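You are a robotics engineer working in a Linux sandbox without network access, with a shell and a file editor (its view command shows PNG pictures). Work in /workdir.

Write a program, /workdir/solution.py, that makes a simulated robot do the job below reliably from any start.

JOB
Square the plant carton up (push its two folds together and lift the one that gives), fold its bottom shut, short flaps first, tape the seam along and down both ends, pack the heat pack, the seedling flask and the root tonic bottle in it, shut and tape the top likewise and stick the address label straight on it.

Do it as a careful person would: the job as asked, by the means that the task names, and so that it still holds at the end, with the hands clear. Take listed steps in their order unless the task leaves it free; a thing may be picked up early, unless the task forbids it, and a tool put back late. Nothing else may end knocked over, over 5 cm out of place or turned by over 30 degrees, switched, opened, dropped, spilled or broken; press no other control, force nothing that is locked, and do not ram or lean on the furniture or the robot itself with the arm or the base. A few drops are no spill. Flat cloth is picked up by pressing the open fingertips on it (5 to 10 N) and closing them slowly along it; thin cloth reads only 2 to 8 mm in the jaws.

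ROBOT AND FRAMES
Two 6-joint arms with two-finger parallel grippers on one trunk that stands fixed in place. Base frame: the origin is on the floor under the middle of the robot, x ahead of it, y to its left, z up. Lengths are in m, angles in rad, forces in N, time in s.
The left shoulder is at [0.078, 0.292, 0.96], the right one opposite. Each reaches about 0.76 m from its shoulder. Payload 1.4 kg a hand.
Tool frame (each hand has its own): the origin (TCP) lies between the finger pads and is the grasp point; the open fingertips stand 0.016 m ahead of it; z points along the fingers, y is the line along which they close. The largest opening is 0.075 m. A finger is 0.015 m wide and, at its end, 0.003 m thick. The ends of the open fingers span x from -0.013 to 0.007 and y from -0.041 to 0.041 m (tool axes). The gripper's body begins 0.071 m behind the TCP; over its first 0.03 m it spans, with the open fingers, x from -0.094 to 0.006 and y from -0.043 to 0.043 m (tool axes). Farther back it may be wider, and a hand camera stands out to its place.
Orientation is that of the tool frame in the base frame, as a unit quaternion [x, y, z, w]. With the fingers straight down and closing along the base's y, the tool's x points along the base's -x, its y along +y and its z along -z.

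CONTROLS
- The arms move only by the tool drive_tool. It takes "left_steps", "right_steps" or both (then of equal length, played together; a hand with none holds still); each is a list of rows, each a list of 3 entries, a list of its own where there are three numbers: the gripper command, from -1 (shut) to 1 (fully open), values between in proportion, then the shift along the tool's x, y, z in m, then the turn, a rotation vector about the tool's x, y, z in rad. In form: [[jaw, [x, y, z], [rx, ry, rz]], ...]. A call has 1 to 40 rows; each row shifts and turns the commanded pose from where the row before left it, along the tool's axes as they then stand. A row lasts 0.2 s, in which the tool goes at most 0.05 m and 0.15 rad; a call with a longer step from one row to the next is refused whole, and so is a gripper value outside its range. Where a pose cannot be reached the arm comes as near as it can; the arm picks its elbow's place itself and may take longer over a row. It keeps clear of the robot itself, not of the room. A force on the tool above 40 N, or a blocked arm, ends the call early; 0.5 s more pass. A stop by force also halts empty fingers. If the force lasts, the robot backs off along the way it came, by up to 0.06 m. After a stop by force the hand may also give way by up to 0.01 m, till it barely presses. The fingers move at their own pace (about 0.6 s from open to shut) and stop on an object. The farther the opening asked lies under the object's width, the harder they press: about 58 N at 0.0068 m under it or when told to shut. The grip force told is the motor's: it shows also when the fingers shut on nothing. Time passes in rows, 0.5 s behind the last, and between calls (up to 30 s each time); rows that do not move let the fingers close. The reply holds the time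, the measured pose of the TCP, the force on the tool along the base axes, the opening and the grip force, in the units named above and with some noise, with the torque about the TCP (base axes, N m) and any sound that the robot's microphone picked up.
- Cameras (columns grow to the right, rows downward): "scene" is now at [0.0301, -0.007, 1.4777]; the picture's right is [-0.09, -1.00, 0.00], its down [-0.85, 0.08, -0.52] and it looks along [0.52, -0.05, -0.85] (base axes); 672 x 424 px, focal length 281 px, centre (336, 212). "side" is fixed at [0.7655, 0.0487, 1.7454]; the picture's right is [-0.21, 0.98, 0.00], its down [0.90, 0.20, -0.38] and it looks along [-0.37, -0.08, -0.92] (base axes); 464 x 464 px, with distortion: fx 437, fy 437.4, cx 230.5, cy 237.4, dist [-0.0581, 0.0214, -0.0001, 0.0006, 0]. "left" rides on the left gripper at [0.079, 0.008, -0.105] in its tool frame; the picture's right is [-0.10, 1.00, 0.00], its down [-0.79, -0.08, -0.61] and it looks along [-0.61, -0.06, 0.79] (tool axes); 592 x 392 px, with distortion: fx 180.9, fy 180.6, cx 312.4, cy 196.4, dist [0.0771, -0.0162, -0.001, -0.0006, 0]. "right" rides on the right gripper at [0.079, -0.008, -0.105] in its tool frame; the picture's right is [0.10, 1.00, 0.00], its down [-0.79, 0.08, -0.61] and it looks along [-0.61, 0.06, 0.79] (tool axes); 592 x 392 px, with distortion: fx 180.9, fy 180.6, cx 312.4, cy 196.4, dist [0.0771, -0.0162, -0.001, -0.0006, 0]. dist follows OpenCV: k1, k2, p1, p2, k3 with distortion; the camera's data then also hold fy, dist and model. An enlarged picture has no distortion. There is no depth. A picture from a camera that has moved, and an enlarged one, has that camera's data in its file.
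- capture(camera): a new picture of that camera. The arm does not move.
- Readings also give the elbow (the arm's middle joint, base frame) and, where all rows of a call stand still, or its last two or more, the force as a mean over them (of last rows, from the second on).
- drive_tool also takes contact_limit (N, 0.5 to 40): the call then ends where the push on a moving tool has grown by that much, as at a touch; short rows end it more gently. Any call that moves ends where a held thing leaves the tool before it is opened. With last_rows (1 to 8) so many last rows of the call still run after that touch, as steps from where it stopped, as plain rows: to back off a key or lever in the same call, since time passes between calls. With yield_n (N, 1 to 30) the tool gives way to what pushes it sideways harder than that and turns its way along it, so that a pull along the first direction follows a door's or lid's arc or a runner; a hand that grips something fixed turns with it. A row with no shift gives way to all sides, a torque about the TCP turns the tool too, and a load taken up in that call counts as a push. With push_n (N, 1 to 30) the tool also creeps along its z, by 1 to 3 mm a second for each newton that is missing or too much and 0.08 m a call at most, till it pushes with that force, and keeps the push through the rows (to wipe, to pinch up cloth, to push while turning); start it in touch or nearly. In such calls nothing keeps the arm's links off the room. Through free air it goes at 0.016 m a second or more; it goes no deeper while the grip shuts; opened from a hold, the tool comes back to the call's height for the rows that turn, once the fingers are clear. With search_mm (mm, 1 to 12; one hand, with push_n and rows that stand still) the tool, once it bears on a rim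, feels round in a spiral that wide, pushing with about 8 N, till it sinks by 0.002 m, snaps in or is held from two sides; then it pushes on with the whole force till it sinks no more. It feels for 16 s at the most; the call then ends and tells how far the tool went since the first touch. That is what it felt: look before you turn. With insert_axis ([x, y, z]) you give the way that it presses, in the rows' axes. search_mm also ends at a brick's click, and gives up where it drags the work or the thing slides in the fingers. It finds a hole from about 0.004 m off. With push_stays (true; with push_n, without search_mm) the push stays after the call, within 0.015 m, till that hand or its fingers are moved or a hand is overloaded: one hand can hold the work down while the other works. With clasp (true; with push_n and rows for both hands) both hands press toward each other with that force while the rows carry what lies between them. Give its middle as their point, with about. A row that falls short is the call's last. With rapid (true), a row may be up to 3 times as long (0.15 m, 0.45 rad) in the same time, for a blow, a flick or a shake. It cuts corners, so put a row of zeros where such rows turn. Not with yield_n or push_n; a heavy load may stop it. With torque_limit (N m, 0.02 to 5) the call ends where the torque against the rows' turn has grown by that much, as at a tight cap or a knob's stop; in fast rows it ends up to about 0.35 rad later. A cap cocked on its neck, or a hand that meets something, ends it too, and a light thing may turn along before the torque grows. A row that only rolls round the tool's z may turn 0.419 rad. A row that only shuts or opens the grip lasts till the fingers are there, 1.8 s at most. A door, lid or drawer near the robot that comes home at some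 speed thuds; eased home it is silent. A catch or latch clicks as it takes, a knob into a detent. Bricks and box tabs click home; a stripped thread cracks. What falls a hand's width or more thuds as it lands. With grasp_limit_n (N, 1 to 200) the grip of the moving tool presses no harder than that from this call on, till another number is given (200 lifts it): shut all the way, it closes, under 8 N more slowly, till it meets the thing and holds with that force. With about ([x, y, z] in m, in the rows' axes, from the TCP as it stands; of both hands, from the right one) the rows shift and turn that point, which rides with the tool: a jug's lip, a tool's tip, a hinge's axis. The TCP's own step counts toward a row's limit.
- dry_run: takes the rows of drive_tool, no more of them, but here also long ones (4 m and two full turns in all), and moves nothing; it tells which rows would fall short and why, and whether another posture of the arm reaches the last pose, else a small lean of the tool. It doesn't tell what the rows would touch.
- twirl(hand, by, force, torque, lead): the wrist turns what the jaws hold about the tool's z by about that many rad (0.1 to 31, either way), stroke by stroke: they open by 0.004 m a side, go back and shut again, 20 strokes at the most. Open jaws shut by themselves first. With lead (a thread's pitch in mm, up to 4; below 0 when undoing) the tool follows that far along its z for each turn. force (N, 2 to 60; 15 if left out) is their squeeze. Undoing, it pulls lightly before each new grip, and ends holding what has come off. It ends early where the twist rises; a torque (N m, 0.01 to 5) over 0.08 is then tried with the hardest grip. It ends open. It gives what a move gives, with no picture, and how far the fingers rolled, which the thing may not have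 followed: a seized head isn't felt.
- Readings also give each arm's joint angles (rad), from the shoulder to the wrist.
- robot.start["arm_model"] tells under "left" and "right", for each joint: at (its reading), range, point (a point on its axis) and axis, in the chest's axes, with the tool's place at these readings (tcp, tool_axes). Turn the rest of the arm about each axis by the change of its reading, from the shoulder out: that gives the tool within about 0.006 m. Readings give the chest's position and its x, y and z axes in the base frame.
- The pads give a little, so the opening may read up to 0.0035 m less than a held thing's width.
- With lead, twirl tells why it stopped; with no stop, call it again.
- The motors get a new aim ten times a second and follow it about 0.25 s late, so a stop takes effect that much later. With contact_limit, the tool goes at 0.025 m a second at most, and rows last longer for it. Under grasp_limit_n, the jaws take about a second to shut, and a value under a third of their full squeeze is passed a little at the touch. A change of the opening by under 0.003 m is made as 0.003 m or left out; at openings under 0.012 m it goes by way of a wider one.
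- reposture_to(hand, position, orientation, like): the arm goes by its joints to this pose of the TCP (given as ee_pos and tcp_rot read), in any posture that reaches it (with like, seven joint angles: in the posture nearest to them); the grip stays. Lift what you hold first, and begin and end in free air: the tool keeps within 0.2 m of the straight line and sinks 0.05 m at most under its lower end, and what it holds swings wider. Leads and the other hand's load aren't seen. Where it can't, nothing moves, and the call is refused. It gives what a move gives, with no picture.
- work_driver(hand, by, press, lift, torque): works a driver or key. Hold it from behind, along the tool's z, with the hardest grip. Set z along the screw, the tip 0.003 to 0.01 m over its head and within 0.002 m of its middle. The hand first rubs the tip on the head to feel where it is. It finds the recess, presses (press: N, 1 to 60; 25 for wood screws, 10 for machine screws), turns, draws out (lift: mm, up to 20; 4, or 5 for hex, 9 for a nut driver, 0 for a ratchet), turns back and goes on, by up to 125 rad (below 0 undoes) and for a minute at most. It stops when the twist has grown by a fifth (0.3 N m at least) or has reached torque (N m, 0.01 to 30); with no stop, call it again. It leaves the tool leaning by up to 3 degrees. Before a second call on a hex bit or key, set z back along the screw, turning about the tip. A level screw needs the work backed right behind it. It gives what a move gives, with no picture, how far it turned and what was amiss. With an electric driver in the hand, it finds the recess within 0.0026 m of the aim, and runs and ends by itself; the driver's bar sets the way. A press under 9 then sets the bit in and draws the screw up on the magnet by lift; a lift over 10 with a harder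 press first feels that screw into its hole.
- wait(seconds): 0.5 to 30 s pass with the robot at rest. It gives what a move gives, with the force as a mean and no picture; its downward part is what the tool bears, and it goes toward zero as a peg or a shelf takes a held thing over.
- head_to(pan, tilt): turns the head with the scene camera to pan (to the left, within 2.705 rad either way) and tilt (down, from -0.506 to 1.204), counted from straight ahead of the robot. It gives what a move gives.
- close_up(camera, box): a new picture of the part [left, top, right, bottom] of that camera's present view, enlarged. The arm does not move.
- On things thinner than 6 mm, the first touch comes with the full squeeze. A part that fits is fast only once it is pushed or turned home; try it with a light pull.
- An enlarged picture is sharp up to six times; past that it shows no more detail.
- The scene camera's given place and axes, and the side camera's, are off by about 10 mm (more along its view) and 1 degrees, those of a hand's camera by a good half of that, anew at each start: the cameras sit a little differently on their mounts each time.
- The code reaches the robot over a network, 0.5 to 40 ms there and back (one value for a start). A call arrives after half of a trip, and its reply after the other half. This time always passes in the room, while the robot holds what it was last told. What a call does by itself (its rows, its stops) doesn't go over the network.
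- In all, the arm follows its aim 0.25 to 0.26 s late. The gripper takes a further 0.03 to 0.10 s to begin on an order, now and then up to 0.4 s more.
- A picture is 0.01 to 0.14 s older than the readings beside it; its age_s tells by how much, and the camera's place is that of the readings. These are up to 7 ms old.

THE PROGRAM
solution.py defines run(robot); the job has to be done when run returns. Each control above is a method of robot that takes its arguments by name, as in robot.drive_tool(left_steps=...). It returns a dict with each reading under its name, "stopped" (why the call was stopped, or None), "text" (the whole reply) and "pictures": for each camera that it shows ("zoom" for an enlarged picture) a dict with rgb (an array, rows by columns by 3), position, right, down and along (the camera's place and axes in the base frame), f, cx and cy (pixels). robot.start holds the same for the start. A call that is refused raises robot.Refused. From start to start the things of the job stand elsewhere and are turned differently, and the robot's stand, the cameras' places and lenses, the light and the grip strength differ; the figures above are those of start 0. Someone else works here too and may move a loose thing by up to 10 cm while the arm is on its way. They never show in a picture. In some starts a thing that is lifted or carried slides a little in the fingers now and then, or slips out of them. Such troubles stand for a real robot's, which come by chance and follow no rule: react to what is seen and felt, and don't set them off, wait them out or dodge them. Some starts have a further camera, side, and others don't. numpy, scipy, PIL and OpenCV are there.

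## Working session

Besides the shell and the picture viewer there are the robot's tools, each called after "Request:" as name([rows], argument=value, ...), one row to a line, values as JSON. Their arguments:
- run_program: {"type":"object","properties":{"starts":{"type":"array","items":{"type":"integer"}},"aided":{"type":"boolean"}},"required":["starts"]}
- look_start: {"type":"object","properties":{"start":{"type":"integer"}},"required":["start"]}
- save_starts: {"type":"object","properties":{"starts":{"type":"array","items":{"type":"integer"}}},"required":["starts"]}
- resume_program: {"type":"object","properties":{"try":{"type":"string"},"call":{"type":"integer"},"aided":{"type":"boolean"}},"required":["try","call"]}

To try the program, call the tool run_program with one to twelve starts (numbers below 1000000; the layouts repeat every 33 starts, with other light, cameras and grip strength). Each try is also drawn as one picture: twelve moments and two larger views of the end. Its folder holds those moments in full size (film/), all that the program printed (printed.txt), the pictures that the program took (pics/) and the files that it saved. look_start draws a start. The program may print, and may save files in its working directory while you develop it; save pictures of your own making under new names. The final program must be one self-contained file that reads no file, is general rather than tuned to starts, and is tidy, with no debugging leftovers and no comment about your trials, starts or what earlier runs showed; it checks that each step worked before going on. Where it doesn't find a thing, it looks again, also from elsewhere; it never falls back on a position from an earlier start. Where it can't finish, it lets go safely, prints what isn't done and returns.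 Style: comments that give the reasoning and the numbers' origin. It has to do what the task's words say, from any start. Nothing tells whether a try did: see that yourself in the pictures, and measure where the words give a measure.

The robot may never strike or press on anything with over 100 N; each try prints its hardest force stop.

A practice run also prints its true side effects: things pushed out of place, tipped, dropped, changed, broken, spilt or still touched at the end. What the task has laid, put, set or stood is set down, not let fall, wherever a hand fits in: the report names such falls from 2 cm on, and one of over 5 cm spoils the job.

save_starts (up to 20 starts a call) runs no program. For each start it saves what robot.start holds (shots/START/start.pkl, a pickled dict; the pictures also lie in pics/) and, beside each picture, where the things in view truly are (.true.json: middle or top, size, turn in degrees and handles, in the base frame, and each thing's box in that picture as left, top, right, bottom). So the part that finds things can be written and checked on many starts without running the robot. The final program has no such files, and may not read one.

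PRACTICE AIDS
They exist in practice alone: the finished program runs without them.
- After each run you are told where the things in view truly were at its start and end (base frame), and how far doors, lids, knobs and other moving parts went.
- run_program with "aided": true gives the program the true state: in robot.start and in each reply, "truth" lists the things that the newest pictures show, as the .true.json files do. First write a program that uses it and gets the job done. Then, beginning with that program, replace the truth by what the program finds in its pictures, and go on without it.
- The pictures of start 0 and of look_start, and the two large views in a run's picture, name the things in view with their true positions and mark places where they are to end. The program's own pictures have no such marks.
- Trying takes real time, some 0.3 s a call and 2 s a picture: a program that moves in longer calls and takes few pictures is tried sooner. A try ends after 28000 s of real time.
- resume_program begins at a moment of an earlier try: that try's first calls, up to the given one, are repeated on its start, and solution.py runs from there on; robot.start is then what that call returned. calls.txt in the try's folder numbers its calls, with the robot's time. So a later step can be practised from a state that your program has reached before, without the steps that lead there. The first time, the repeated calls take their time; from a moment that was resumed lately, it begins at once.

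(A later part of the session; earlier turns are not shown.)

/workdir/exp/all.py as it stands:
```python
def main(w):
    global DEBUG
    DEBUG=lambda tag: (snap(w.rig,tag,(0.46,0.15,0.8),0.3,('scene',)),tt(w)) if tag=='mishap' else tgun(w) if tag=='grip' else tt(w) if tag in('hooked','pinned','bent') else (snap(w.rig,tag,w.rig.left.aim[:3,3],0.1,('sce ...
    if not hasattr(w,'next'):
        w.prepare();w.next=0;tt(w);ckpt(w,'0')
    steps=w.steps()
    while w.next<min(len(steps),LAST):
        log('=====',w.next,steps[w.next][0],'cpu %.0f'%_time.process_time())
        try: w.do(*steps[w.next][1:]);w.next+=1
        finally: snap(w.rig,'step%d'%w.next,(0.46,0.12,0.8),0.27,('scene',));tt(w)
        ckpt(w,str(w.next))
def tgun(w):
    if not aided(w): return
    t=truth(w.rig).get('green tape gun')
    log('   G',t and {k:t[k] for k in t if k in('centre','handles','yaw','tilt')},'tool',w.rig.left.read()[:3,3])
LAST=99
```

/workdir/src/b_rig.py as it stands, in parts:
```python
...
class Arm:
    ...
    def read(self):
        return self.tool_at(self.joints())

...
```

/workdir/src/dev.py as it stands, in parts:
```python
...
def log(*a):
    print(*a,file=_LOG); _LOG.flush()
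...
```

```bash
cd /workdir && cat tg | head -12; ./tg 114 186 508 530 "plant carton" | cut -c1-170
```

```text
#!/usr/bin/env python3
"""./tg RUN START a b name : per-call trace of a thing"""
import pickle,sys,numpy as np
d='/workdir/runs/%03d_start%s'%(int(sys.argv[1]),sys.argv[2]);a,b=int(sys.argv[3]),int(sys.argv[4])
f=lambda v:' '.join('%.3f'%x for x in v)
for r in pickle.load(open(d+'/rec.pkl','rb')):
    if a<=r['n']<=b and r['name'] not in('close_up','capture'):
        x=r['r'];t=[t for t in x.get('truth',[]) if t['name'].endswith(sys.argv[5])]
        s='%d %s'%(r['n'],'' if r['name']=='drive_tool' else r['name'])
        for h in [h for h in('left','right') if h+'_steps' in r['args']]: s+=' %s%d %s o%.1f g%.0f'%(h[0],len(r['args'][h+'_steps']),f(x[h+'_ee_pos']),1000*x[h+'_opening'],x[h+'_gripper_force'])
        for c in t[:1]: s+=' | %s y%.0f t%.0f'%(f(c['centre']),c['yaw'],c.get('tilt',0))
        if x.get('stopped'): s+=' STOP '+x['stopped'][11:60]
508  r33 0.441 -0.098 0.925 o35.9 g0 | 0.423 0.100 0.871 y-150 t90
510  l2 0.342 0.084 0.909 o34.6 g0 r2 0.439 -0.093 0.905 o35.9 g0 | 0.423 0.100 0.871 y-150 t90
511  r1 0.438 -0.091 0.905 o35.9 g0 | 0.423 0.100 0.871 y-150 t90
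512  r1 0.442 -0.092 0.908 o35.9 g0 | 0.423 0.100 0.871 y-150 t90
513  r1 0.439 -0.091 0.909 o35.9 g0 | 0.423 0.100 0.871 y-150 t90
514  l2 0.345 0.078 0.906 o34.6 g0 r2 0.436 -0.085 0.909 o35.9 g0 | 0.423 0.100 0.871 y-150 t90
515  l2 0.346 0.077 0.907 o34.6 g0 r2 0.436 -0.083 0.909 o35.9 g0 | 0.424 0.100 0.872 y-150 t90
516  l14 0.432 0.109 0.997 o34.8 g0 r14 0.428 -0.076 1.002 o35.9 g0 | 0.453 0.095 0.915 y-178 t91
517  l12 0.529 0.090 0.950 o34.6 g0 r12 0.525 -0.091 0.948 o35.9 g0 | 0.479 0.080 0.890 y-5 t92
518  l5 0.530 0.091 0.930 o34.8 g0 r5 0.525 -0.090 0.928 o35.9 g0 | 0.480 0.080 0.870 y-4 t91
519  l2 0.532 0.093 0.927 o34.6 g0 r2 0.525 -0.095 0.930 o35.9 g0 | 0.483 0.078 0.865 y-1 t90
520  l2 0.532 0.114 0.930 o34.6 g0 r2 0.524 -0.113 0.931 o35.9 g0 | 0.412 0.084 0.854 y86 t89
521  l25 0.256 0.549 1.007 o34.6 g0 | 0.412 0.084 0.854 y86 t89
522  r25 0.257 -0.553 1.011 o35.9 g0 | 0.412 0.084 0.854 y86 t89
```

```bash
cd /workdir && cat > /tmp/t6.py <<'E'
import pickle,glob,numpy as np,re
N={'heat pack':'heat','seedling flask':'flask','root tonic bottle':'bottle','address label':'label','green tape gun':'gun','plant carton':'carton','label feeder':'feeder'}
for d in sorted(glob.glob('runs/10[0-9]_*')+glob.glob('runs/11[24]_*')):
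    try: R=pickle.load(open(d+'/rec.pkl','rb'))
    except: continue
    if not R or R[0]['n']!=1: continue
    last={};out=[]
    steps=[(int(m[2]),int(m[1])) for m in re.finditer(r'CKPT (\d+) (\d+)',open(d+'/log.txt').read())]
    for r in R:
        x=r['r']
        for t in x.get('truth',[]):
            if t['name'] in N and r['pics']:
                c=np.array(t['centre']);k=N[t['name']]
                if k in last:
                    n0,c0=last[k]
                    seg=[q for q in R[n0-1:r['n']] if 'left_ee_pos' in q['r']]
                    near=min([np.linalg.norm(np.array(q['r'][h+'_ee_pos'])-c0) for q in seg for h in('left','right')],default=9)
                    grip=max([q['r'][h+'_gripper_force'] for q in seg for h in('left','right')],default=0)
                    if np.linalg.norm(c-c0)>0.03 and abs(c[2]-c0[2])<0.002 and (near>(0.2 if k=='carton' else 0.13 if k=='gun' else 0.06) or (grip<3 and r['n']-n0<6)): out.append('S%d[%d-%d] %s %s near %.2f'%(max([s for n,s in steps if n<r['n']],default=-1),n0,r['n'],k,(c-c0)[:2].round(3),near))
                last[k]=(r['n'],c)
    print(d[5:],len(R),'; '.join(out))
E
python3 /tmp/t6.py | cut -c1-260
```

```text
101_start66 575 
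101_start67 420 
101_start68 734 
101_start69 948 S9[524-529] carton [ 0.043 -0.002] near 0.15; S10[556-560] heat [-0.002 -0.065] near 0.08; S13[689-691] carton [-0.088 -0.097] near 0.21; S13[689-691] heat [-0.025 -0.089] near 0.21; S13[689-691] flask [-0.065 -0.108] near 0.19; S13[689-691] bo
101_start71 520 
101_start72 442 
101_start73 833 S13[616-618] carton [-0.044 -0.004] near 0.22; S13[616-618] flask [-0.034 -0.01 ] near 0.20; S13[628-643] flask [ 0.075 -0.028] near 0.14; S13[628-643] bottle [0.043 0.051] near 0.13; S15[682-698] heat [-0.067  0.096] near 0.11; S15[682-698] fl
101_start74 156 
101_start76 596 
101_start77 536 
108_start105 159 S1[145-148] flask [0.069 0.02 ] near 0.14
108_start99 714 S13[556-566] heat [-0.04  -0.019] near 0.19; S13[556-566] flask [ 0.035 -0.031] near 0.16; S15[609-622] carton [-0.065 -0.028] near 0.21; S15[609-622] heat [-0.076  0.072] near 0.18; S15[609-622] flask [-0.04   0.006] near 0.19; S15[609-622] bo
112_start144 80 
112_start145 66 
112_start146 883 S13[579-590] heat [-0.035 -0.009] near 0.19; S13[579-590] flask [ 0.037 -0.03 ] near 0.16; S13[579-590] bottle [0.009 0.032] near 0.14; S15[631-643] heat [-0.058  0.077] near 0.13; S15[631-643] flask [-0.031 -0.005] near 0.16; S15[631-643] bot
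112_start147 843 S13[609-616] flask [ 0.043 -0.038] near 0.16; S15[654-669] heat [-0.06   0.071] near 0.13; S15[654-669] flask [-0.041 -0.004] near 0.17; S16[673-685] bottle [-0.035 -0.021] near 0.15
112_start148 80 
112_start151 79 
112_start153 79 
112_start155 627 S9[535-537] carton [0.009 0.051] near 0.23
112_start156 848 S13[614-626] heat [-0.04 -0.02] near 0.19; S13[614-626] flask [ 0.033 -0.038] near 0.17; S15[662-678] heat [-0.078  0.078] near 0.13; S15[662-678] flask [-0.05   0.004] near 0.17; S15[662-678] bottle [-0.008  0.061] near 0.13
112_start157 81 
114_start158 449 
114_start159 313 
114_start162 963 S10[610-622] carton [-0.082 -0.009] near 0.20; S11[723-733] heat [0.017 0.055] near 0.18; S13[795-807] heat [-0.014 -0.062] near 0.20; S13[795-807] flask [ 0.04  -0.029] near 0.15; S13[795-807] bottle [0.013 0.028] near 0.13; S13[812-821] heat
114_start163 638 S9[480-485] carton [ 0.039 -0.006] near 0.16; S9[498-503] carton [0.041 0.004] near 0.16
114_start177 622 S9[492-497] carton [ 0.039 -0.003] near 0.15
114_start178 381 
114_start181 504 
114_start184 1035 S9[656-661] carton [ 0.042 -0.005] near 0.15; S13[807-818] heat [-0.037 -0.019] near 0.18; S13[807-818] flask [ 0.045 -0.031] near 0.15; S13[807-818] bottle [0.012 0.032] near 0.13; S15[856-869] heat [-0.071  0.068] near 0.13; S15[856-869] fl
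114_start186 567 
114_start190 707 S9[513-517] carton [ 0.037 -0.003] near 0.16
```

```bash
cd /workdir
./mk exp/all.py
```

```text
(no output)
```

Request:
run_program(starts=[200,202,207,212,216,218,220,226,227,230], aided=true)

```text
start 200: the program ran to its end; ended at 1092 s after 652 calls; force stops 0; side effects: none; picture: runs/128_start200/film.png
truly, at the start (base frame, m): heat pack middle [0.596, 0.253, 0.751], turned -43.0 degrees; plant carton inside top [0.339, 0.138, 0.818], turned -96.0 degrees; seedling flask middle [0.448, 0.316, 0.779], turned -174.0 degrees; root tonic bottle middle [0.632, 0.163, 0.781], turned 154.0 degrees; address label middle [0.411, -0.302, 0.815], turned -84.0 degrees; plant carton back bottom flap middle [0.279, -0.007, 0.751], turned to 0.0 degrees (shut 90.0, open 0.0); plant carton back wall middle [0.372, -0.016, 0.751], turned to 178.0 degrees (shut 90.0, open 0.0); plant carton left bottom flap middle [0.302, 0.177, 0.748], turned to 0.0 degrees (shut 90.0, open 0.0); plant carton left wall middle [0.392, 0.168, 0.748], turned to 2.0 degrees (shut 90.0, open 0.0); plant carton front bottom flap middle [0.295, 0.142, 0.742], turned to 0.0 degrees (shut 90.0, open 0.0); green tape gun middle [0.446, 0.437, 0.769], turned 2.0 degrees; plant carton left top flap middle [0.481, 0.158, 0.748], turned to 0.0 degrees (shut 90.0, open 0.0); plant carton back top flap middle [0.466, -0.026, 0.751], turned to 0.0 degrees (shut 90.0, open 0.0); plant carton front top flap middle [0.481, 0.123, 0.742], turned to 0.0 degrees (shut 90.0, open 0.0); label feeder middle [0.437, -0.299, 0.777], turned -84.0 degrees
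truly, at the end (base frame, m): plant carton middle [0.416, 0.079, 0.854], turned 91.0 degrees; heat pack middle [0.552, 0.44, 0.751], turned 15.0 degrees; plant carton inside top [0.367, 0.002, 0.852], turned 91.0 degrees; seedling flask middle [0.312, 0.44, 0.779], turned -149.0 degrees; root tonic bottle middle [0.4, 0.442, 0.781], turned -171.0 degrees; address label middle [0.411, -0.302, 0.815], turned -84.0 degrees; green tape gun middle [0.199, 0.671, 0.769], turned -16.0 degrees; pot deck middle [0.468, -0.545, 0.754], turned -2.0 degrees; parts block middle [0.358, -0.77, 0.748], turned -90.0 degrees; level float middle [0.358, -0.813, 0.789], turned -90.0 degrees; label feeder middle [0.437, -0.299, 0.777], turned -84.0 degrees; level tube middle [0.358, -0.862, 0.78], turned -90.0 degrees; folded green t-shirt middle [0.605, 0.711, 0.769], turned -89.0 degrees
truly, parts that move: plant carton back bottom flap turns from 90 (shut) to 0 (open) degrees: 0 at the start, -20.7 to 90.3 on the way, 90.2 at the end; plant carton back wall turns from 90 (shut) to 0 (open) degrees: 178 at the start, 45 to 178 on the way, 88.5 at the end; plant carton left bottom flap turns from 90 (shut) to 0 (open) degrees: 0 at the start, 0 to 155.2 on the way, 89.9 at the end; plant carton left wall turns from 90 (shut) to 0 (open) degrees: 2 at the start, 2 to 135 on the way, 91.5 at the end; plant carton front bottom flap turns from 90 (shut) to 0 (open) degrees: 0 at the start, -0.1 to 90.4 on the way, 90.2 at the end; plant carton left top flap turns from 90 (shut) to 0 (open) degrees: 0 at the start, 0 to 0.4 on the way, 0.4 at the end; plant carton back top flap turns from 90 (shut) to 0 (open) degrees: 0 at the start, 0 to 13.2 on the way, 1.5 at the end; plant carton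 front top flap turns from 90 (shut) to 0 (open) degrees: 0 at the start, -2.1 to 12.1 on the way, 1.3 at the end
EXC <run_path>.Mishap: it did not work

start 202: the program ran to its end; ended at 1035 s after 630 calls; force stops 0; side effects: none; picture: runs/128_start202/film.png
truly, at the start (base frame, m): heat pack middle [0.694, 0.195, 0.751], turned 8.0 degrees; plant carton inside top [0.455, 0.058, 0.818], turned -83.0 degrees; seedling flask middle [0.46, 0.244, 0.779], turned -16.0 degrees; root tonic bottle middle [0.676, 0.113, 0.781], turned -168.0 degrees; address label middle [0.585, -0.337, 0.815], turned -118.0 degrees; plant carton left bottom flap middle [0.411, 0.088, 0.748], turned to 0.0 degrees (shut 90.0, open 0.0); plant carton front bottom flap middle [0.411, 0.053, 0.742], turned to 0.0 degrees (shut 90.0, open 0.0); plant carton left wall middle [0.5, 0.099, 0.748], turned to 2.0 degrees (shut 90.0, open 0.0); plant carton back bottom flap middle [0.429, -0.096, 0.751], turned to 0.0 degrees (shut 90.0, open 0.0); plant carton left top flap middle [0.589, 0.11, 0.748], turned to 0.0 degrees (shut 90.0, open 0.0); plant carton back wall middle [0.522, -0.085, 0.751], turned to 178.0 degrees (shut 90.0, open 0.0); plant carton front top flap middle [0.597, 0.075, 0.742], turned to 0.0 degrees (shut 90.0, open 0.0)
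truly, at the end (base frame, m): plant carton middle [0.437, 0.087, 0.853], turned 89.0 degrees; heat pack middle [0.583, 0.327, 0.751], turned 2.0 degrees; plant carton inside top [0.386, 0.012, 0.85], turned 89.0 degrees; seedling flask middle [0.385, 0.388, 0.779], turned 2.0 degrees; root tonic bottle middle [0.46, 0.385, 0.781], turned -136.0 degrees; address label middle [0.585, -0.337, 0.815], turned -118.0 degrees; green tape gun middle [0.289, 0.629, 0.769], turned -29.0 degrees; pot deck middle [0.568, -0.595, 0.754], turned -2.0 degrees; parts block middle [0.458, -0.82, 0.748], turned -90.0 degrees; level float middle [0.458, -0.863, 0.789], turned -90.0 degrees
truly, parts that move: plant carton left bottom flap turns from 90 (shut) to 0 (open) degrees: 0 at the start, -1.5 to 151.3 on the way, 89.9 at the end; plant carton front bottom flap turns from 90 (shut) to 0 (open) degrees: 0 at the start, -0.5 to 90.4 on the way, 90.2 at the end; plant carton left wall turns from 90 (shut) to 0 (open) degrees: 2 at the start, 2 to 135 on the way, 92.4 at the end; plant carton back bottom flap turns from 90 (shut) to 0 (open) degrees: 0 at the start, -18.2 to 90.4 on the way, 90.2 at the end; plant carton left top flap turns from 90 (shut) to 0 (open) degrees: 0 at the start, 0 to 0.8 on the way, 0.8 at the end; plant carton back wall turns from 90 (shut) to 0 (open) degrees: 178 at the start, 45 to 178 on the way, 87.6 at the end; plant carton front top flap turns from 90 (shut) to 0 (open) degrees: 0 at the start, -2.7 to 9.9 on the way, 1.4 at the end; plant carton back top flap turns from 90 (shut) to 0 (open) degrees: 0 at the start, 0 to 10.4 on the way, 1.4 at the end
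EXC <run_path>.Mishap: it did not work

start 207: the program ran to its end; ended at 633 s after 406 calls; force stops 0; side effects: none; picture: runs/128_start207/film.png
truly, at the start (base frame, m): heat pack middle [0.669, 0.316, 0.751], turned 94.0 degrees; plant carton inside top [0.473, 0.146, 0.818], turned -100.0 degrees; seedling flask middle [0.428, 0.324, 0.779], turned -92.0 degrees; root tonic bottle middle [0.517, 0.32, 0.781], turned -118.0 degrees; address label middle [0.461, -0.188, 0.815], turned -124.0 degrees; plant carton back bottom flap middle [0.403, 0.007, 0.751], turned to 0.0 degrees (shut 90.0, open 0.0); plant carton left bottom flap middle [0.44, 0.188, 0.748], turned to 0.0 degrees (shut 90.0, open 0.0); plant carton back wall middle [0.495, -0.01, 0.751], turned to 178.0 degrees (shut 90.0, open 0.0); plant carton front bottom flap middle [0.43, 0.154, 0.742], turned to 0.0 degrees (shut 90.0, open 0.0); green tape gun middle [0.52, 0.478, 0.769], turned -2.0 degrees; label feeder middle [0.482, -0.202, 0.777], turned -124.0 degrees; plant carton left wall middle [0.529, 0.172, 0.748], turned to 2.0 degrees (shut 90.0, open 0.0); plant carton back top flap middle [0.587, -0.027, 0.751], turned to 0.0 degrees (shut 90.0, open 0.0); plant carton left top flap middle [0.617, 0.155, 0.748], turned to 0.0 degrees (shut 90.0, open 0.0); plant carton front top flap middle [0.614, 0.12, 0.742], turned to 0.0 degrees (shut 90.0, open 0.0)
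truly, at the end (base frame, m): plant carton middle [0.41, 0.003, 0.871], turned -90.0 degrees; heat pack middle [0.56, 0.48, 0.751], turned -159.0 degrees; plant carton inside top [0.487, 0.003, 0.921], turned -90.0 degrees; seedling flask middle [0.344, 0.486, 0.779], turned -57.0 degrees; root tonic bottle middle [0.423, 0.484, 0.781], turned -92.0 degrees; address label middle [0.461, -0.188, 0.815], turned -124.0 degrees; green tape gun middle [0.252, 0.719, 0.769], turned -19.0 degrees; parts block middle [0.408, -0.72, 0.748], turned -90.0 degrees; level float middle [0.408, -0.763, 0.789], turned -90.0 degrees; pot deck middle [0.518, -0.495, 0.754], turned -2.0 degrees; level tube middle [0.408, -0.812, 0.78], turned -90.0 degrees
truly, parts that move: plant carton back bottom flap turns from 90 (shut) to 0 (open) degrees: 0 at the start, -21.1 to 72.6 on the way, 41.1 at the end; plant carton left bottom flap turns from 90 (shut) to 0 (open) degrees: 0 at the start, 0 to 154 on the way, 90.3 at the end; plant carton back wall turns from 90 (shut) to 0 (open) degrees: 178 at the start, 45 to 178 on the way, 92.6 at the end; plant carton front bottom flap turns from 90 (shut) to 0 (open) degrees: 0 at the start, -0.1 to 0.1 on the way, -0.1 at the end; plant carton left wall turns from 90 (shut) to 0 (open) degrees: 2 at the start, 2 to 135 on the way, 87.4 at the end; plant carton back top flap turns from 90 (shut) to 0 (open) degrees: 0 at the start, 0 to 1.9 on the way, 1.4 at the end; plant carton left top flap turns from 90 (shut) to 0 (open) degrees: 0 at the start, 0 to 0 on the way, 0 at the end; plant carton front top flap turns from 90 (shut) to 0 (open) degrees: 0 at the start, -2.3 to 1.6 on the way, 0.3 at the end
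EXC <run_path>.Mishap: the right arm cannot reach where it has to go

start 212: the program ran to its end; ended at 1034 s after 628 calls; force stops 0; side effects: none; picture: runs/128_start212/film.png
truly, at the start (base frame, m): heat pack middle [0.667, 0.394, 0.751], turned -163.0 degrees; plant carton inside top [0.419, 0.204, 0.818], turned -88.0 degrees; seedling flask middle [0.381, 0.397, 0.779], turned 99.0 degrees; root tonic bottle middle [0.457, 0.39, 0.781], turned 67.0 degrees; address label middle [0.653, -0.191, 0.815], turned -94.0 degrees; plant carton back bottom flap middle [0.379, 0.053, 0.751], turned to 0.0 degrees (shut 90.0, open 0.0); plant carton left bottom flap middle [0.377, 0.238, 0.748], turned to 0.0 degrees (shut 90.0, open 0.0); plant carton front bottom flap middle [0.375, 0.203, 0.742], turned to 0.0 degrees (shut 90.0, open 0.0); plant carton back wall middle [0.473, 0.056, 0.751], turned to 178.0 degrees (shut 90.0, open 0.0); plant carton left wall middle [0.467, 0.24, 0.748], turned to 2.0 degrees (shut 90.0, open 0.0); plant carton back top flap middle [0.567, 0.058, 0.751], turned to 0.0 degrees (shut 90.0, open 0.0); plant carton left top flap middle [0.557, 0.243, 0.748], turned to 0.0 degrees (shut 90.0, open 0.0); plant carton front top flap middle [0.562, 0.208, 0.742], turned to 0.0 degrees (shut 90.0, open 0.0)
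truly, at the end (base frame, m): plant carton middle [0.429, 0.073, 0.853], turned 91.0 degrees; heat pack middle [0.546, 0.54, 0.751], turned -152.0 degrees; plant carton inside top [0.381, -0.005, 0.85], turned 91.0 degrees; seedling flask middle [0.388, 0.541, 0.779], turned 138.0 degrees; root tonic bottle middle [0.468, 0.482, 0.781], turned 89.0 degrees; address label middle [0.653, -0.191, 0.815], turned -94.0 degrees; green tape gun middle [0.298, 0.76, 0.769], turned -22.0 degrees; level float middle [0.458, -0.713, 0.789], turned -90.0 degrees; parts block middle [0.458, -0.67, 0.748], turned -90.0 degrees; level tube middle [0.458, -0.762, 0.78], turned -90.0 degrees; pot deck middle [0.568, -0.445, 0.754], turned -2.0 degrees
truly, parts that move: plant carton back bottom flap turns from 90 (shut) to 0 (open) degrees: 0 at the start, -19.5 to 90.4 on the way, 90.2 at the end; plant carton left bottom flap turns from 90 (shut) to 0 (open) degrees: 0 at the start, 0 to 156.1 on the way, 90 at the end; plant carton front bottom flap turns from 90 (shut) to 0 (open) degrees: 0 at the start, -0.7 to 90.4 on the way, 90.2 at the end; plant carton back wall turns from 90 (shut) to 0 (open) degrees: 178 at the start, 45 to 178 on the way, 87.6 at the end; plant carton left wall turns from 90 (shut) to 0 (open) degrees: 2 at the start, 2 to 135 on the way, 92.4 at the end; plant carton back top flap turns from 90 (shut) to 0 (open) degrees: 0 at the start, 0 to 10.8 on the way, 1.5 at the end; plant carton left top flap turns from 90 (shut) to 0 (open) degrees: 0 at the start, 0 to 1.3 on the way, 1.3 at the end; plant carton front top flap turns from 90 (shut) to 0 (open) degrees: 0 at the start, -2.1 to 10.7 on the way, 1.4 at the end
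EXC <run_path>.Mishap: it did not work

start 216: the program ran to its end; ended at 1416 s after 840 calls; force stops 1, the hardest at 40 N; side effects: none; picture: runs/128_start216/film.png
truly, at the start (base frame, m): heat pack middle [0.587, 0.308, 0.751], turned -7.0 degrees; plant carton inside top [0.426, 0.137, 0.818], turned -100.0 degrees; seedling flask middle [0.386, 0.306, 0.779], turned 151.0 degrees; root tonic bottle middle [0.68, 0.108, 0.781], turned -26.0 degrees; address label middle [0.424, -0.217, 0.815], turned -93.0 degrees; plant carton back bottom flap middle [0.355, -0.002, 0.751], turned to 0.0 degrees (shut 90.0, open 0.0); plant carton left bottom flap middle [0.392, 0.179, 0.748], turned to 0.0 degrees (shut 90.0, open 0.0); plant carton front bottom flap middle [0.382, 0.146, 0.742], turned to 0.0 degrees (shut 90.0, open 0.0); plant carton back wall middle [0.447, -0.019, 0.751], turned to 178.0 degrees (shut 90.0, open 0.0); plant carton left wall middle [0.481, 0.163, 0.748], turned to 2.0 degrees (shut 90.0, open 0.0); label feeder middle [0.45, -0.219, 0.777], turned -93.0 degrees; plant carton back top flap middle [0.539, -0.036, 0.751], turned to 0.0 degrees (shut 90.0, open 0.0); green tape gun middle [0.499, 0.428, 0.769], turned -2.0 degrees; plant carton left top flap middle [0.569, 0.147, 0.748], turned to 0.0 degrees (shut 90.0, open 0.0); plant carton front top flap middle [0.567, 0.111, 0.742], turned to 0.0 degrees (shut 90.0, open 0.0)
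truly, at the end (base frame, m): plant carton middle [0.393, 0.105, 0.871], turned -143.0 degrees; heat pack middle [0.558, 0.438, 0.751], turned 17.0 degrees; plant carton inside top [0.439, 0.043, 0.921], turned -143.0 degrees; seedling flask middle [0.339, 0.44, 0.779], turned -180.0 degrees; root tonic bottle middle [0.44, 0.44, 0.781], turned 12.0 degrees; address label middle [0.424, -0.217, 0.815], turned -93.0 degrees; green tape gun middle [0.261, 0.656, 0.769], turned -21.0 degrees; pot deck middle [0.518, -0.545, 0.754], turned -2.0 degrees; parts block middle [0.408, -0.77, 0.748], turned -90.0 degrees; level float middle [0.408, -0.813, 0.789], turned -90.0 degrees; level tube middle [0.408, -0.862, 0.78], turned -90.0 degrees; label feeder middle [0.45, -0.219, 0.777], turned -93.0 degrees
truly, parts that move: plant carton back bottom flap turns from 90 (shut) to 0 (open) degrees: 0 at the start, -21.1 to 90.4 on the way, 53.3 at the end; plant carton left bottom flap turns from 90 (shut) to 0 (open) degrees: 0 at the start, 0 to 154.7 on the way, 91.3 at the end; plant carton front bottom flap turns from 90 (shut) to 0 (open) degrees: 0 at the start, -1.4 to 90.4 on the way, 53.3 at the end; plant carton back wall turns from 90 (shut) to 0 (open) degrees: 178 at the start, 45 to 178 on the way, 89.2 at the end; plant carton left wall turns from 90 (shut) to 0 (open) degrees: 2 at the start, 2 to 135 on the way, 90.8 at the end; plant carton back top flap turns from 90 (shut) to 0 (open) degrees: 0 at the start, 0 to 4.7 on the way, 1.4 at the end; plant carton left top flap turns from 90 (shut) to 0 (open) degrees: 0 at the start, -0.1 to 0 on the way, -0.1 at the end; plant carton front top flap turns from 90 (shut) to 0 (open) degrees: 0 at the start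, -1.1 to 6 on the way, -0.5 at the end
EXC KeyError: 'gun'

start 218: the program ran to its end; ended at 1047 s after 630 calls; force stops 0; side effects: none; picture: runs/128_start218/film.png
truly, at the start (base frame, m): plant carton middle [0.391, 0.063, 0.742], turned -90.0 degrees; heat pack middle [0.524, 0.239, 0.751], turned 78.0 degrees; plant carton inside top [0.342, 0.063, 0.818], turned -90.0 degrees; seedling flask middle [0.342, 0.248, 0.779], turned -91.0 degrees; root tonic bottle middle [0.406, 0.241, 0.781], turned -82.0 degrees; address label middle [0.468, -0.282, 0.815], turned -112.0 degrees; plant carton back bottom flap middle [0.297, -0.087, 0.751], turned to 0.0 degrees (shut 90.0, open 0.0); plant carton back wall middle [0.391, -0.087, 0.751], turned to 178.0 degrees (shut 90.0, open 0.0); plant carton front bottom flap middle [0.297, 0.063, 0.742], turned to 0.0 degrees (shut 90.0, open 0.0); plant carton left bottom flap middle [0.301, 0.098, 0.748], turned to 0.0 degrees (shut 90.0, open 0.0); plant carton left wall middle [0.391, 0.098, 0.748], turned to 2.0 degrees (shut 90.0, open 0.0); plant carton back top flap middle [0.485, -0.087, 0.751], turned to 0.0 degrees (shut 90.0, open 0.0); green tape gun middle [0.475, 0.378, 0.769], turned 1.0 degrees; plant carton front top flap middle [0.485, 0.063, 0.742], turned to 0.0 degrees (shut 90.0, open 0.0); plant carton left top flap middle [0.481, 0.098, 0.748], turned to 0.0 degrees (shut 90.0, open 0.0); label feeder middle [0.492, -0.292, 0.777], turned -112.0 degrees
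truly, at the end (base frame, m): plant carton middle [0.43, 0.075, 0.853], turned -92.0 degrees; heat pack middle [0.591, 0.37, 0.751], turned 8.0 degrees; plant carton inside top [0.378, 0.0, 0.854], turned -92.0 degrees; seedling flask middle [0.333, 0.393, 0.779], turned -65.0 degrees; root tonic bottle middle [0.413, 0.393, 0.781], turned -70.0 degrees; address label middle [0.468, -0.282, 0.815], turned -112.0 degrees; green tape gun middle [0.197, 0.622, 0.769], turned -15.0 degrees; pot deck middle [0.468, -0.595, 0.754], turned -2.0 degrees; parts block middle [0.358, -0.82, 0.748], turned -90.0 degrees; level float middle [0.358, -0.863, 0.789], turned -90.0 degrees; label feeder middle [0.492, -0.292, 0.777], turned -112.0 degrees; folded green t-shirt middle [0.605, 0.661, 0.769], turned -89.0 degrees; level tube middle [0.358, -0.912, 0.78], turned -90.0 degrees; folded green t-shirt middle [0.613, 0.652, 0.749], turned -91.0 degrees
truly, parts that move: plant carton back bottom flap turns from 90 (shut) to 0 (open) degrees: 0 at the start, -1.3 to 90.4 on the way, 90.2 at the end; plant carton back wall turns from 90 (shut) to 0 (open) degrees: 178 at the start, 45 to 178 on the way, 90.2 at the end; plant carton front bottom flap turns from 90 (shut) to 0 (open) degrees: 0 at the start, -0.5 to 90.4 on the way, 90.2 at the end; plant carton left bottom flap turns from 90 (shut) to 0 (open) degrees: 0 at the start, 0 to 151.3 on the way, 89.9 at the end; plant carton left wall turns from 90 (shut) to 0 (open) degrees: 2 at the start, 2 to 135 on the way, 89.8 at the end; plant carton back top flap turns from 90 (shut) to 0 (open) degrees: 0 at the start, 0 to 10.7 on the way, 1.5 at the end; plant carton front top flap turns from 90 (shut) to 0 (open) degrees: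 0 at the start, -1.8 to 11 on the way, 1.4 at the end; plant carton left top flap turns from 90 (shut) to 0 (open) degrees: 0 at the start, 0 to 1.3 on the way, 1.2 at the end
EXC <run_path>.Mishap: it did not work

start 220: the program ran to its end; ended at 1090 s after 662 calls; force stops 0; side effects: none; picture: runs/128_start220/film.png
truly, at the start (base frame, m): heat pack middle [0.542, 0.188, 0.751], turned 112.0 degrees; plant carton inside top [0.426, 0.02, 0.818], turned -90.0 degrees; seedling flask middle [0.333, 0.211, 0.779], turned 162.0 degrees; root tonic bottle middle [0.64, 0.088, 0.781], turned -117.0 degrees; address label middle [0.513, -0.36, 0.815], turned -90.0 degrees; plant carton back bottom flap middle [0.382, -0.13, 0.751], turned to 0.0 degrees (shut 90.0, open 0.0); plant carton left bottom flap middle [0.386, 0.055, 0.748], turned to 0.0 degrees (shut 90.0, open 0.0); plant carton front bottom flap middle [0.382, 0.02, 0.742], turned to 0.0 degrees (shut 90.0, open 0.0); plant carton left wall middle [0.476, 0.055, 0.748], turned to 2.0 degrees (shut 90.0, open 0.0); plant carton back wall middle [0.476, -0.13, 0.751], turned to 178.0 degrees (shut 90.0, open 0.0); green tape gun middle [0.507, 0.329, 0.769], turned 2.0 degrees; plant carton left top flap middle [0.566, 0.055, 0.748], turned to 0.0 degrees (shut 90.0, open 0.0); plant carton back top flap middle [0.57, -0.13, 0.751], turned to 0.0 degrees (shut 90.0, open 0.0); plant carton front top flap middle [0.57, 0.02, 0.742], turned to 0.0 degrees (shut 90.0, open 0.0)
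truly, at the end (base frame, m): plant carton middle [0.421, 0.077, 0.854], turned 93.0 degrees; heat pack middle [0.552, 0.336, 0.751], turned -173.0 degrees; plant carton inside top [0.375, -0.002, 0.851], turned 93.0 degrees; seedling flask middle [0.331, 0.332, 0.779], turned 172.0 degrees; root tonic bottle middle [0.443, 0.335, 0.781], turned -93.0 degrees; address label middle [0.513, -0.36, 0.815], turned -90.0 degrees; green tape gun middle [0.237, 0.565, 0.769], turned -26.0 degrees; pot deck middle [0.518, -0.645, 0.754], turned -2.0 degrees; label feeder middle [0.539, -0.36, 0.777], turned -90.0 degrees; parts block middle [0.408, -0.87, 0.748], turned -90.0 degrees
truly, parts that move: plant carton back bottom flap turns from 90 (shut) to 0 (open) degrees: 0 at the start, -22.1 to 90.3 on the way, 90.2 at the end; plant carton left bottom flap turns from 90 (shut) to 0 (open) degrees: 0 at the start, 0 to 153.6 on the way, 89.9 at the end; plant carton front bottom flap turns from 90 (shut) to 0 (open) degrees: 0 at the start, -0.9 to 90.3 on the way, 90.1 at the end; plant carton left wall turns from 90 (shut) to 0 (open) degrees: 2 at the start, 2 to 135 on the way, 91.7 at the end; plant carton back wall turns from 90 (shut) to 0 (open) degrees: 178 at the start, 45 to 178 on the way, 88.3 at the end; plant carton left top flap turns from 90 (shut) to 0 (open) degrees: 0 at the start, 0 to 0.4 on the way, 0.4 at the end; plant carton back top flap turns from 90 (shut) to 0 (open) degrees: 0 at the start, 0 to 9.8 on the way, 1.5 at the end; plant carton front top flap turns from 90 (shut) to 0 (open) degrees: 0 at the start, -2.2 to 11.6 on the way, 1.5 at the end
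EXC <run_path>.Mishap: it did not work

start 226: the program ran to its end; ended at 1112 s after 688 calls; force stops 0; side effects: none; picture: runs/128_start226/film.png
truly, at the start (base frame, m): heat pack middle [0.716, 0.251, 0.751], turned 86.0 degrees; plant carton inside top [0.488, 0.125, 0.818], turned -108.0 degrees; seedling flask middle [0.419, 0.301, 0.779], turned -144.0 degrees; root tonic bottle middle [0.516, 0.322, 0.781], turned -29.0 degrees; address label middle [0.459, -0.263, 0.815], turned -113.0 degrees; plant carton back bottom flap middle [0.4, -0.005, 0.751], turned to 0.0 degrees (shut 90.0, open 0.0); plant carton left bottom flap middle [0.46, 0.17, 0.748], turned to 0.0 degrees (shut 90.0, open 0.0); plant carton front bottom flap middle [0.446, 0.138, 0.742], turned to 0.0 degrees (shut 90.0, open 0.0); plant carton back wall middle [0.49, -0.033, 0.751], turned to 178.0 degrees (shut 90.0, open 0.0); plant carton left wall middle [0.546, 0.143, 0.748], turned to 2.0 degrees (shut 90.0, open 0.0); green tape gun middle [0.558, 0.435, 0.769], turned 3.0 degrees; plant carton back top flap middle [0.579, -0.062, 0.751], turned to 0.0 degrees (shut 90.0, open 0.0); label feeder middle [0.483, -0.273, 0.777], turned -113.0 degrees; plant carton left top flap middle [0.632, 0.116, 0.748], turned to 0.0 degrees (shut 90.0, open 0.0); plant carton front top flap middle [0.625, 0.081, 0.742], turned to 0.0 degrees (shut 90.0, open 0.0)
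truly, at the end (base frame, m): plant carton middle [0.415, 0.08, 0.854], turned 90.0 degrees; heat pack middle [0.565, 0.442, 0.751], turned -163.0 degrees; plant carton inside top [0.365, 0.003, 0.851], turned 90.0 degrees; seedling flask middle [0.465, 0.442, 0.779], turned -128.0 degrees; root tonic bottle middle [0.384, 0.441, 0.781], turned -15.0 degrees; address label middle [0.459, -0.263, 0.815], turned -113.0 degrees; green tape gun middle [0.296, 0.681, 0.769], turned -28.0 degrees; parts block middle [0.458, -0.77, 0.748], turned -90.0 degrees; level float middle [0.458, -0.813, 0.789], turned -90.0 degrees; pot deck middle [0.568, -0.545, 0.754], turned -2.0 degrees; label feeder middle [0.483, -0.273, 0.777], turned -113.0 degrees; level tube middle [0.458, -0.862, 0.78], turned -90.0 degrees
truly, parts that move: plant carton back bottom flap turns from 90 (shut) to 0 (open) degrees: 0 at the start, -22.3 to 90.3 on the way, 90.2 at the end; plant carton left bottom flap turns from 90 (shut) to 0 (open) degrees: 0 at the start, 0 to 153.1 on the way, 89.9 at the end; plant carton front bottom flap turns from 90 (shut) to 0 (open) degrees: 0 at the start, -0.1 to 90.3 on the way, 90.1 at the end; plant carton back wall turns from 90 (shut) to 0 (open) degrees: 178 at the start, 45 to 178 on the way, 88.3 at the end; plant carton left wall turns from 90 (shut) to 0 (open) degrees: 2 at the start, 2 to 135 on the way, 91.7 at the end; plant carton back top flap turns from 90 (shut) to 0 (open) degrees: 0 at the start, 0 to 9.7 on the way, 1.5 at the end; plant carton left top flap turns from 90 (shut) to 0 (open) degrees: 0 at the start, 0 to 0.4 on the way, 0.4 at the end; plant carton front top flap turns from 90 (shut) to 0 (open) degrees: 0 at the start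, -2 to 10.5 on the way, 1.5 at the end
EXC <run_path>.Mishap: it did not work

start 227: the program ran to its end; ended at 1216 s after 757 calls; force stops 0; side effects: none; picture: runs/128_start227/film.png
truly, at the start (base frame, m): plant carton middle [0.476, 0.07, 0.742], turned -90.0 degrees; heat pack middle [0.578, 0.255, 0.751], turned -3.0 degrees; plant carton inside top [0.426, 0.07, 0.818], turned -90.0 degrees; seedling flask middle [0.473, 0.247, 0.779], turned 43.0 degrees; root tonic bottle middle [0.648, 0.157, 0.781], turned 104.0 degrees; address label middle [0.513, -0.31, 0.815], turned -90.0 degrees; plant carton back bottom flap middle [0.382, -0.08, 0.751], turned to 0.0 degrees (shut 90.0, open 0.0); plant carton front bottom flap middle [0.382, 0.07, 0.742], turned to 0.0 degrees (shut 90.0, open 0.0); plant carton left bottom flap middle [0.386, 0.105, 0.748], turned to 0.0 degrees (shut 90.0, open 0.0); plant carton back wall middle [0.476, -0.08, 0.751], turned to 178.0 degrees (shut 90.0, open 0.0); plant carton left wall middle [0.476, 0.105, 0.748], turned to 2.0 degrees (shut 90.0, open 0.0); green tape gun middle [0.507, 0.379, 0.769], turned 2.0 degrees; plant carton back top flap middle [0.57, -0.08, 0.751], turned to 0.0 degrees (shut 90.0, open 0.0); plant carton front top flap middle [0.57, 0.07, 0.742], turned to 0.0 degrees (shut 90.0, open 0.0); plant carton left top flap middle [0.566, 0.105, 0.748], turned to 0.0 degrees (shut 90.0, open 0.0); label feeder middle [0.539, -0.31, 0.777], turned -90.0 degrees
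truly, at the end (base frame, m): plant carton middle [0.423, 0.078, 0.854], turned 87.0 degrees; heat pack middle [0.552, 0.39, 0.751], turned 8.0 degrees; plant carton inside top [0.37, 0.003, 0.851], turned 87.0 degrees; seedling flask middle [0.343, 0.393, 0.779], turned 62.0 degrees; root tonic bottle middle [0.45, 0.394, 0.781], turned 129.0 degrees; address label middle [0.513, -0.31, 0.815], turned -90.0 degrees; green tape gun middle [0.263, 0.637, 0.769], turned -25.0 degrees; pot deck middle [0.518, -0.595, 0.754], turned -2.0 degrees; parts block middle [0.408, -0.82, 0.748], turned -90.0 degrees; label feeder middle [0.539, -0.31, 0.777], turned -90.0 degrees
truly, parts that move: plant carton back bottom flap turns from 90 (shut) to 0 (open) degrees: 0 at the start, -22.6 to 90.4 on the way, 90.3 at the end; plant carton front bottom flap turns from 90 (shut) to 0 (open) degrees: 0 at the start, -0.8 to 90.5 on the way, 90.2 at the end; plant carton left bottom flap turns from 90 (shut) to 0 (open) degrees: 0 at the start, 0 to 153.7 on the way, 90 at the end; plant carton back wall turns from 90 (shut) to 0 (open) degrees: 178 at the start, 45 to 178 on the way, 88.4 at the end; plant carton left wall turns from 90 (shut) to 0 (open) degrees: 2 at the start, 2 to 135 on the way, 91.6 at the end; plant carton back top flap turns from 90 (shut) to 0 (open) degrees: 0 at the start, 0 to 11.7 on the way, 1.4 at the end; plant carton front top flap turns from 90 (shut) to 0 (open) degrees: 0 at the start, -1.7 to 9.7 on the way, 1.5 at the end; plant carton left top flap turns from 90 (shut) to 0 (open) degrees: 0 at the start, 0 to 1.3 on the way, 1.3 at the end
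EXC <run_path>.Mishap: it did not work

start 230: the program ran to its end; ended at 1083 s after 645 calls; force stops 0; side effects: mo carton left top is still touched; picture: runs/128_start230/film.png
truly, at the start (base frame, m): heat pack middle [0.694, -0.018, 0.751], turned 107.0 degrees; plant carton inside top [0.484, 0.151, 0.818], turned -103.0 degrees; seedling flask middle [0.425, 0.32, 0.779], turned 136.0 degrees; root tonic bottle middle [0.654, 0.334, 0.781], turned -152.0 degrees; address label middle [0.651, -0.184, 0.815], turned -118.0 degrees; plant carton left bottom flap middle [0.452, 0.194, 0.748], turned to 0.0 degrees (shut 90.0, open 0.0); plant carton front bottom flap middle [0.44, 0.16, 0.742], turned to 0.0 degrees (shut 90.0, open 0.0); plant carton left wall middle [0.54, 0.174, 0.748], turned to 2.0 degrees (shut 90.0, open 0.0); plant carton back bottom flap middle [0.408, 0.014, 0.751], turned to 0.0 degrees (shut 90.0, open 0.0); pot deck middle [0.568, -0.495, 0.754], turned -2.0 degrees; plant carton right bottom flap middle [0.404, -0.021, 0.744], turned to -0.0 degrees (shut 90.0, open 0.0); plant carton back wall middle [0.499, -0.006, 0.751], turned to 178.0 degrees (shut 90.0, open 0.0); parts block middle [0.458, -0.72, 0.748], turned -90.0 degrees; plant carton left top flap middle [0.627, 0.154, 0.748], turned to 0.0 degrees (shut 90.0, open 0.0); plant carton right wall middle [0.491, -0.041, 0.744], turned to 2.0 degrees (shut 90.0, open 0.0); plant carton front top flap middle [0.624, 0.119, 0.742], turned to 0.0 degrees (shut 90.0, open 0.0)
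truly, at the end (base frame, m): plant carton middle [0.321, 0.096, 0.791], turned 2.0 degrees; heat pack middle [0.596, 0.416, 0.751], turned -169.0 degrees; plant carton inside top [0.348, 0.019, 0.749], turned 2.0 degrees; seedling flask middle [0.47, 0.495, 0.779], turned 162.0 degrees; root tonic bottle middle [0.398, 0.5, 0.781], turned -131.0 degrees; address label middle [0.651, -0.184, 0.815], turned -118.0 degrees; green tape gun middle [0.294, 0.733, 0.769], turned -26.0 degrees; parts block middle [0.458, -0.72, 0.748], turned -90.0 degrees; level float middle [0.458, -0.763, 0.789], turned -90.0 degrees; level tube middle [0.458, -0.812, 0.78], turned -90.0 degrees; pot deck middle [0.568, -0.495, 0.754], turned -2.0 degrees
truly, parts that move: plant carton left bottom flap turns from 90 (shut) to 0 (open) degrees: 0 at the start, 0 to 148.2 on the way, 89.9 at the end; plant carton front bottom flap turns from 90 (shut) to 0 (open) degrees: 0 at the start, -0.1 to 90.3 on the way, 90.2 at the end; plant carton left wall turns from 90 (shut) to 0 (open) degrees: 2 at the start, 2 to 135 on the way, 91.2 at the end; plant carton back bottom flap turns from 90 (shut) to 0 (open) degrees: 0 at the start, -22.3 to 90.3 on the way, 90.2 at the end; plant carton right bottom flap turns from 90 (shut) to 0 (open) degrees: -0 at the start, -1.7 to 151.5 on the way, 89.9 at the end; plant carton back wall turns from 90 (shut) to 0 (open) degrees: 178 at the start, 45 to 178 on the way, 88.8 at the end; plant carton left top flap turns from 90 (shut) to 0 (open) degrees: 0 at the start, 0 to 0.4 on the way, 0.3 at the end; plant carton right wall turns from 90 (shut) to 0 (open) degrees: 2 at the start, 2 to 135 on the way, 91.2 at the end
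EXC <run_path>.Mishap: the carton is not to be seen
```

```bash
cd /workdir; ./dg 128 '*' 220
```

```text
start200: 
   S8 [487] MISHAP it did not work++++++

start202: 
   S4  !! call 295 drive_tool row 3 (right hand): the held thing left the to
   S8 [469] MISHAP it did not work++++++

start207: 
   S6 [368] MISHAP the right arm cannot reach where it has to go++++++

start212: 
   S8 [466] MISHAP it did not work++++++

start216:  | [82] MISHAP the fingers have met something on their way to the gun
   S2 [291] MISHAP the fingertips did not get into the carton+++ | [519] MISHAP the carton has been moved
   S7  !! call 799 drive_tool row 24 (left hand): the arm was blocked; the c | [802] MISHAP row 24 (left hand): the arm was blocked; the commanded po |  !! call 811 drive_tool row 1 (left hand): the arm was blocked; the 

start218: 
   S8 [465] MISHAP it did not work++++++

start220:  |  !! call 80 drive_tool row 1 (left hand): the held thing left the tool | [80] MISHAP row 1 (left hand): the held thing left the tool; the comma
   S8 [497] MISHAP it did not work++++++

start226: 
   S8 [520] MISHAP it did not work++++++

start227:  | [76] MISHAP the fingers have met something on their way to the gun+
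   S2 [259] MISHAP the fingertips did not get into the carton+
   S4  !! call 418 drive_tool row 3 (right hand): the held thing left the to
   S8 [591] MISHAP it did not work++++++

start230: 
   S8 [576] MISHAP it did not work++ | [634] MISHAP the carton is not to be seen+++
```

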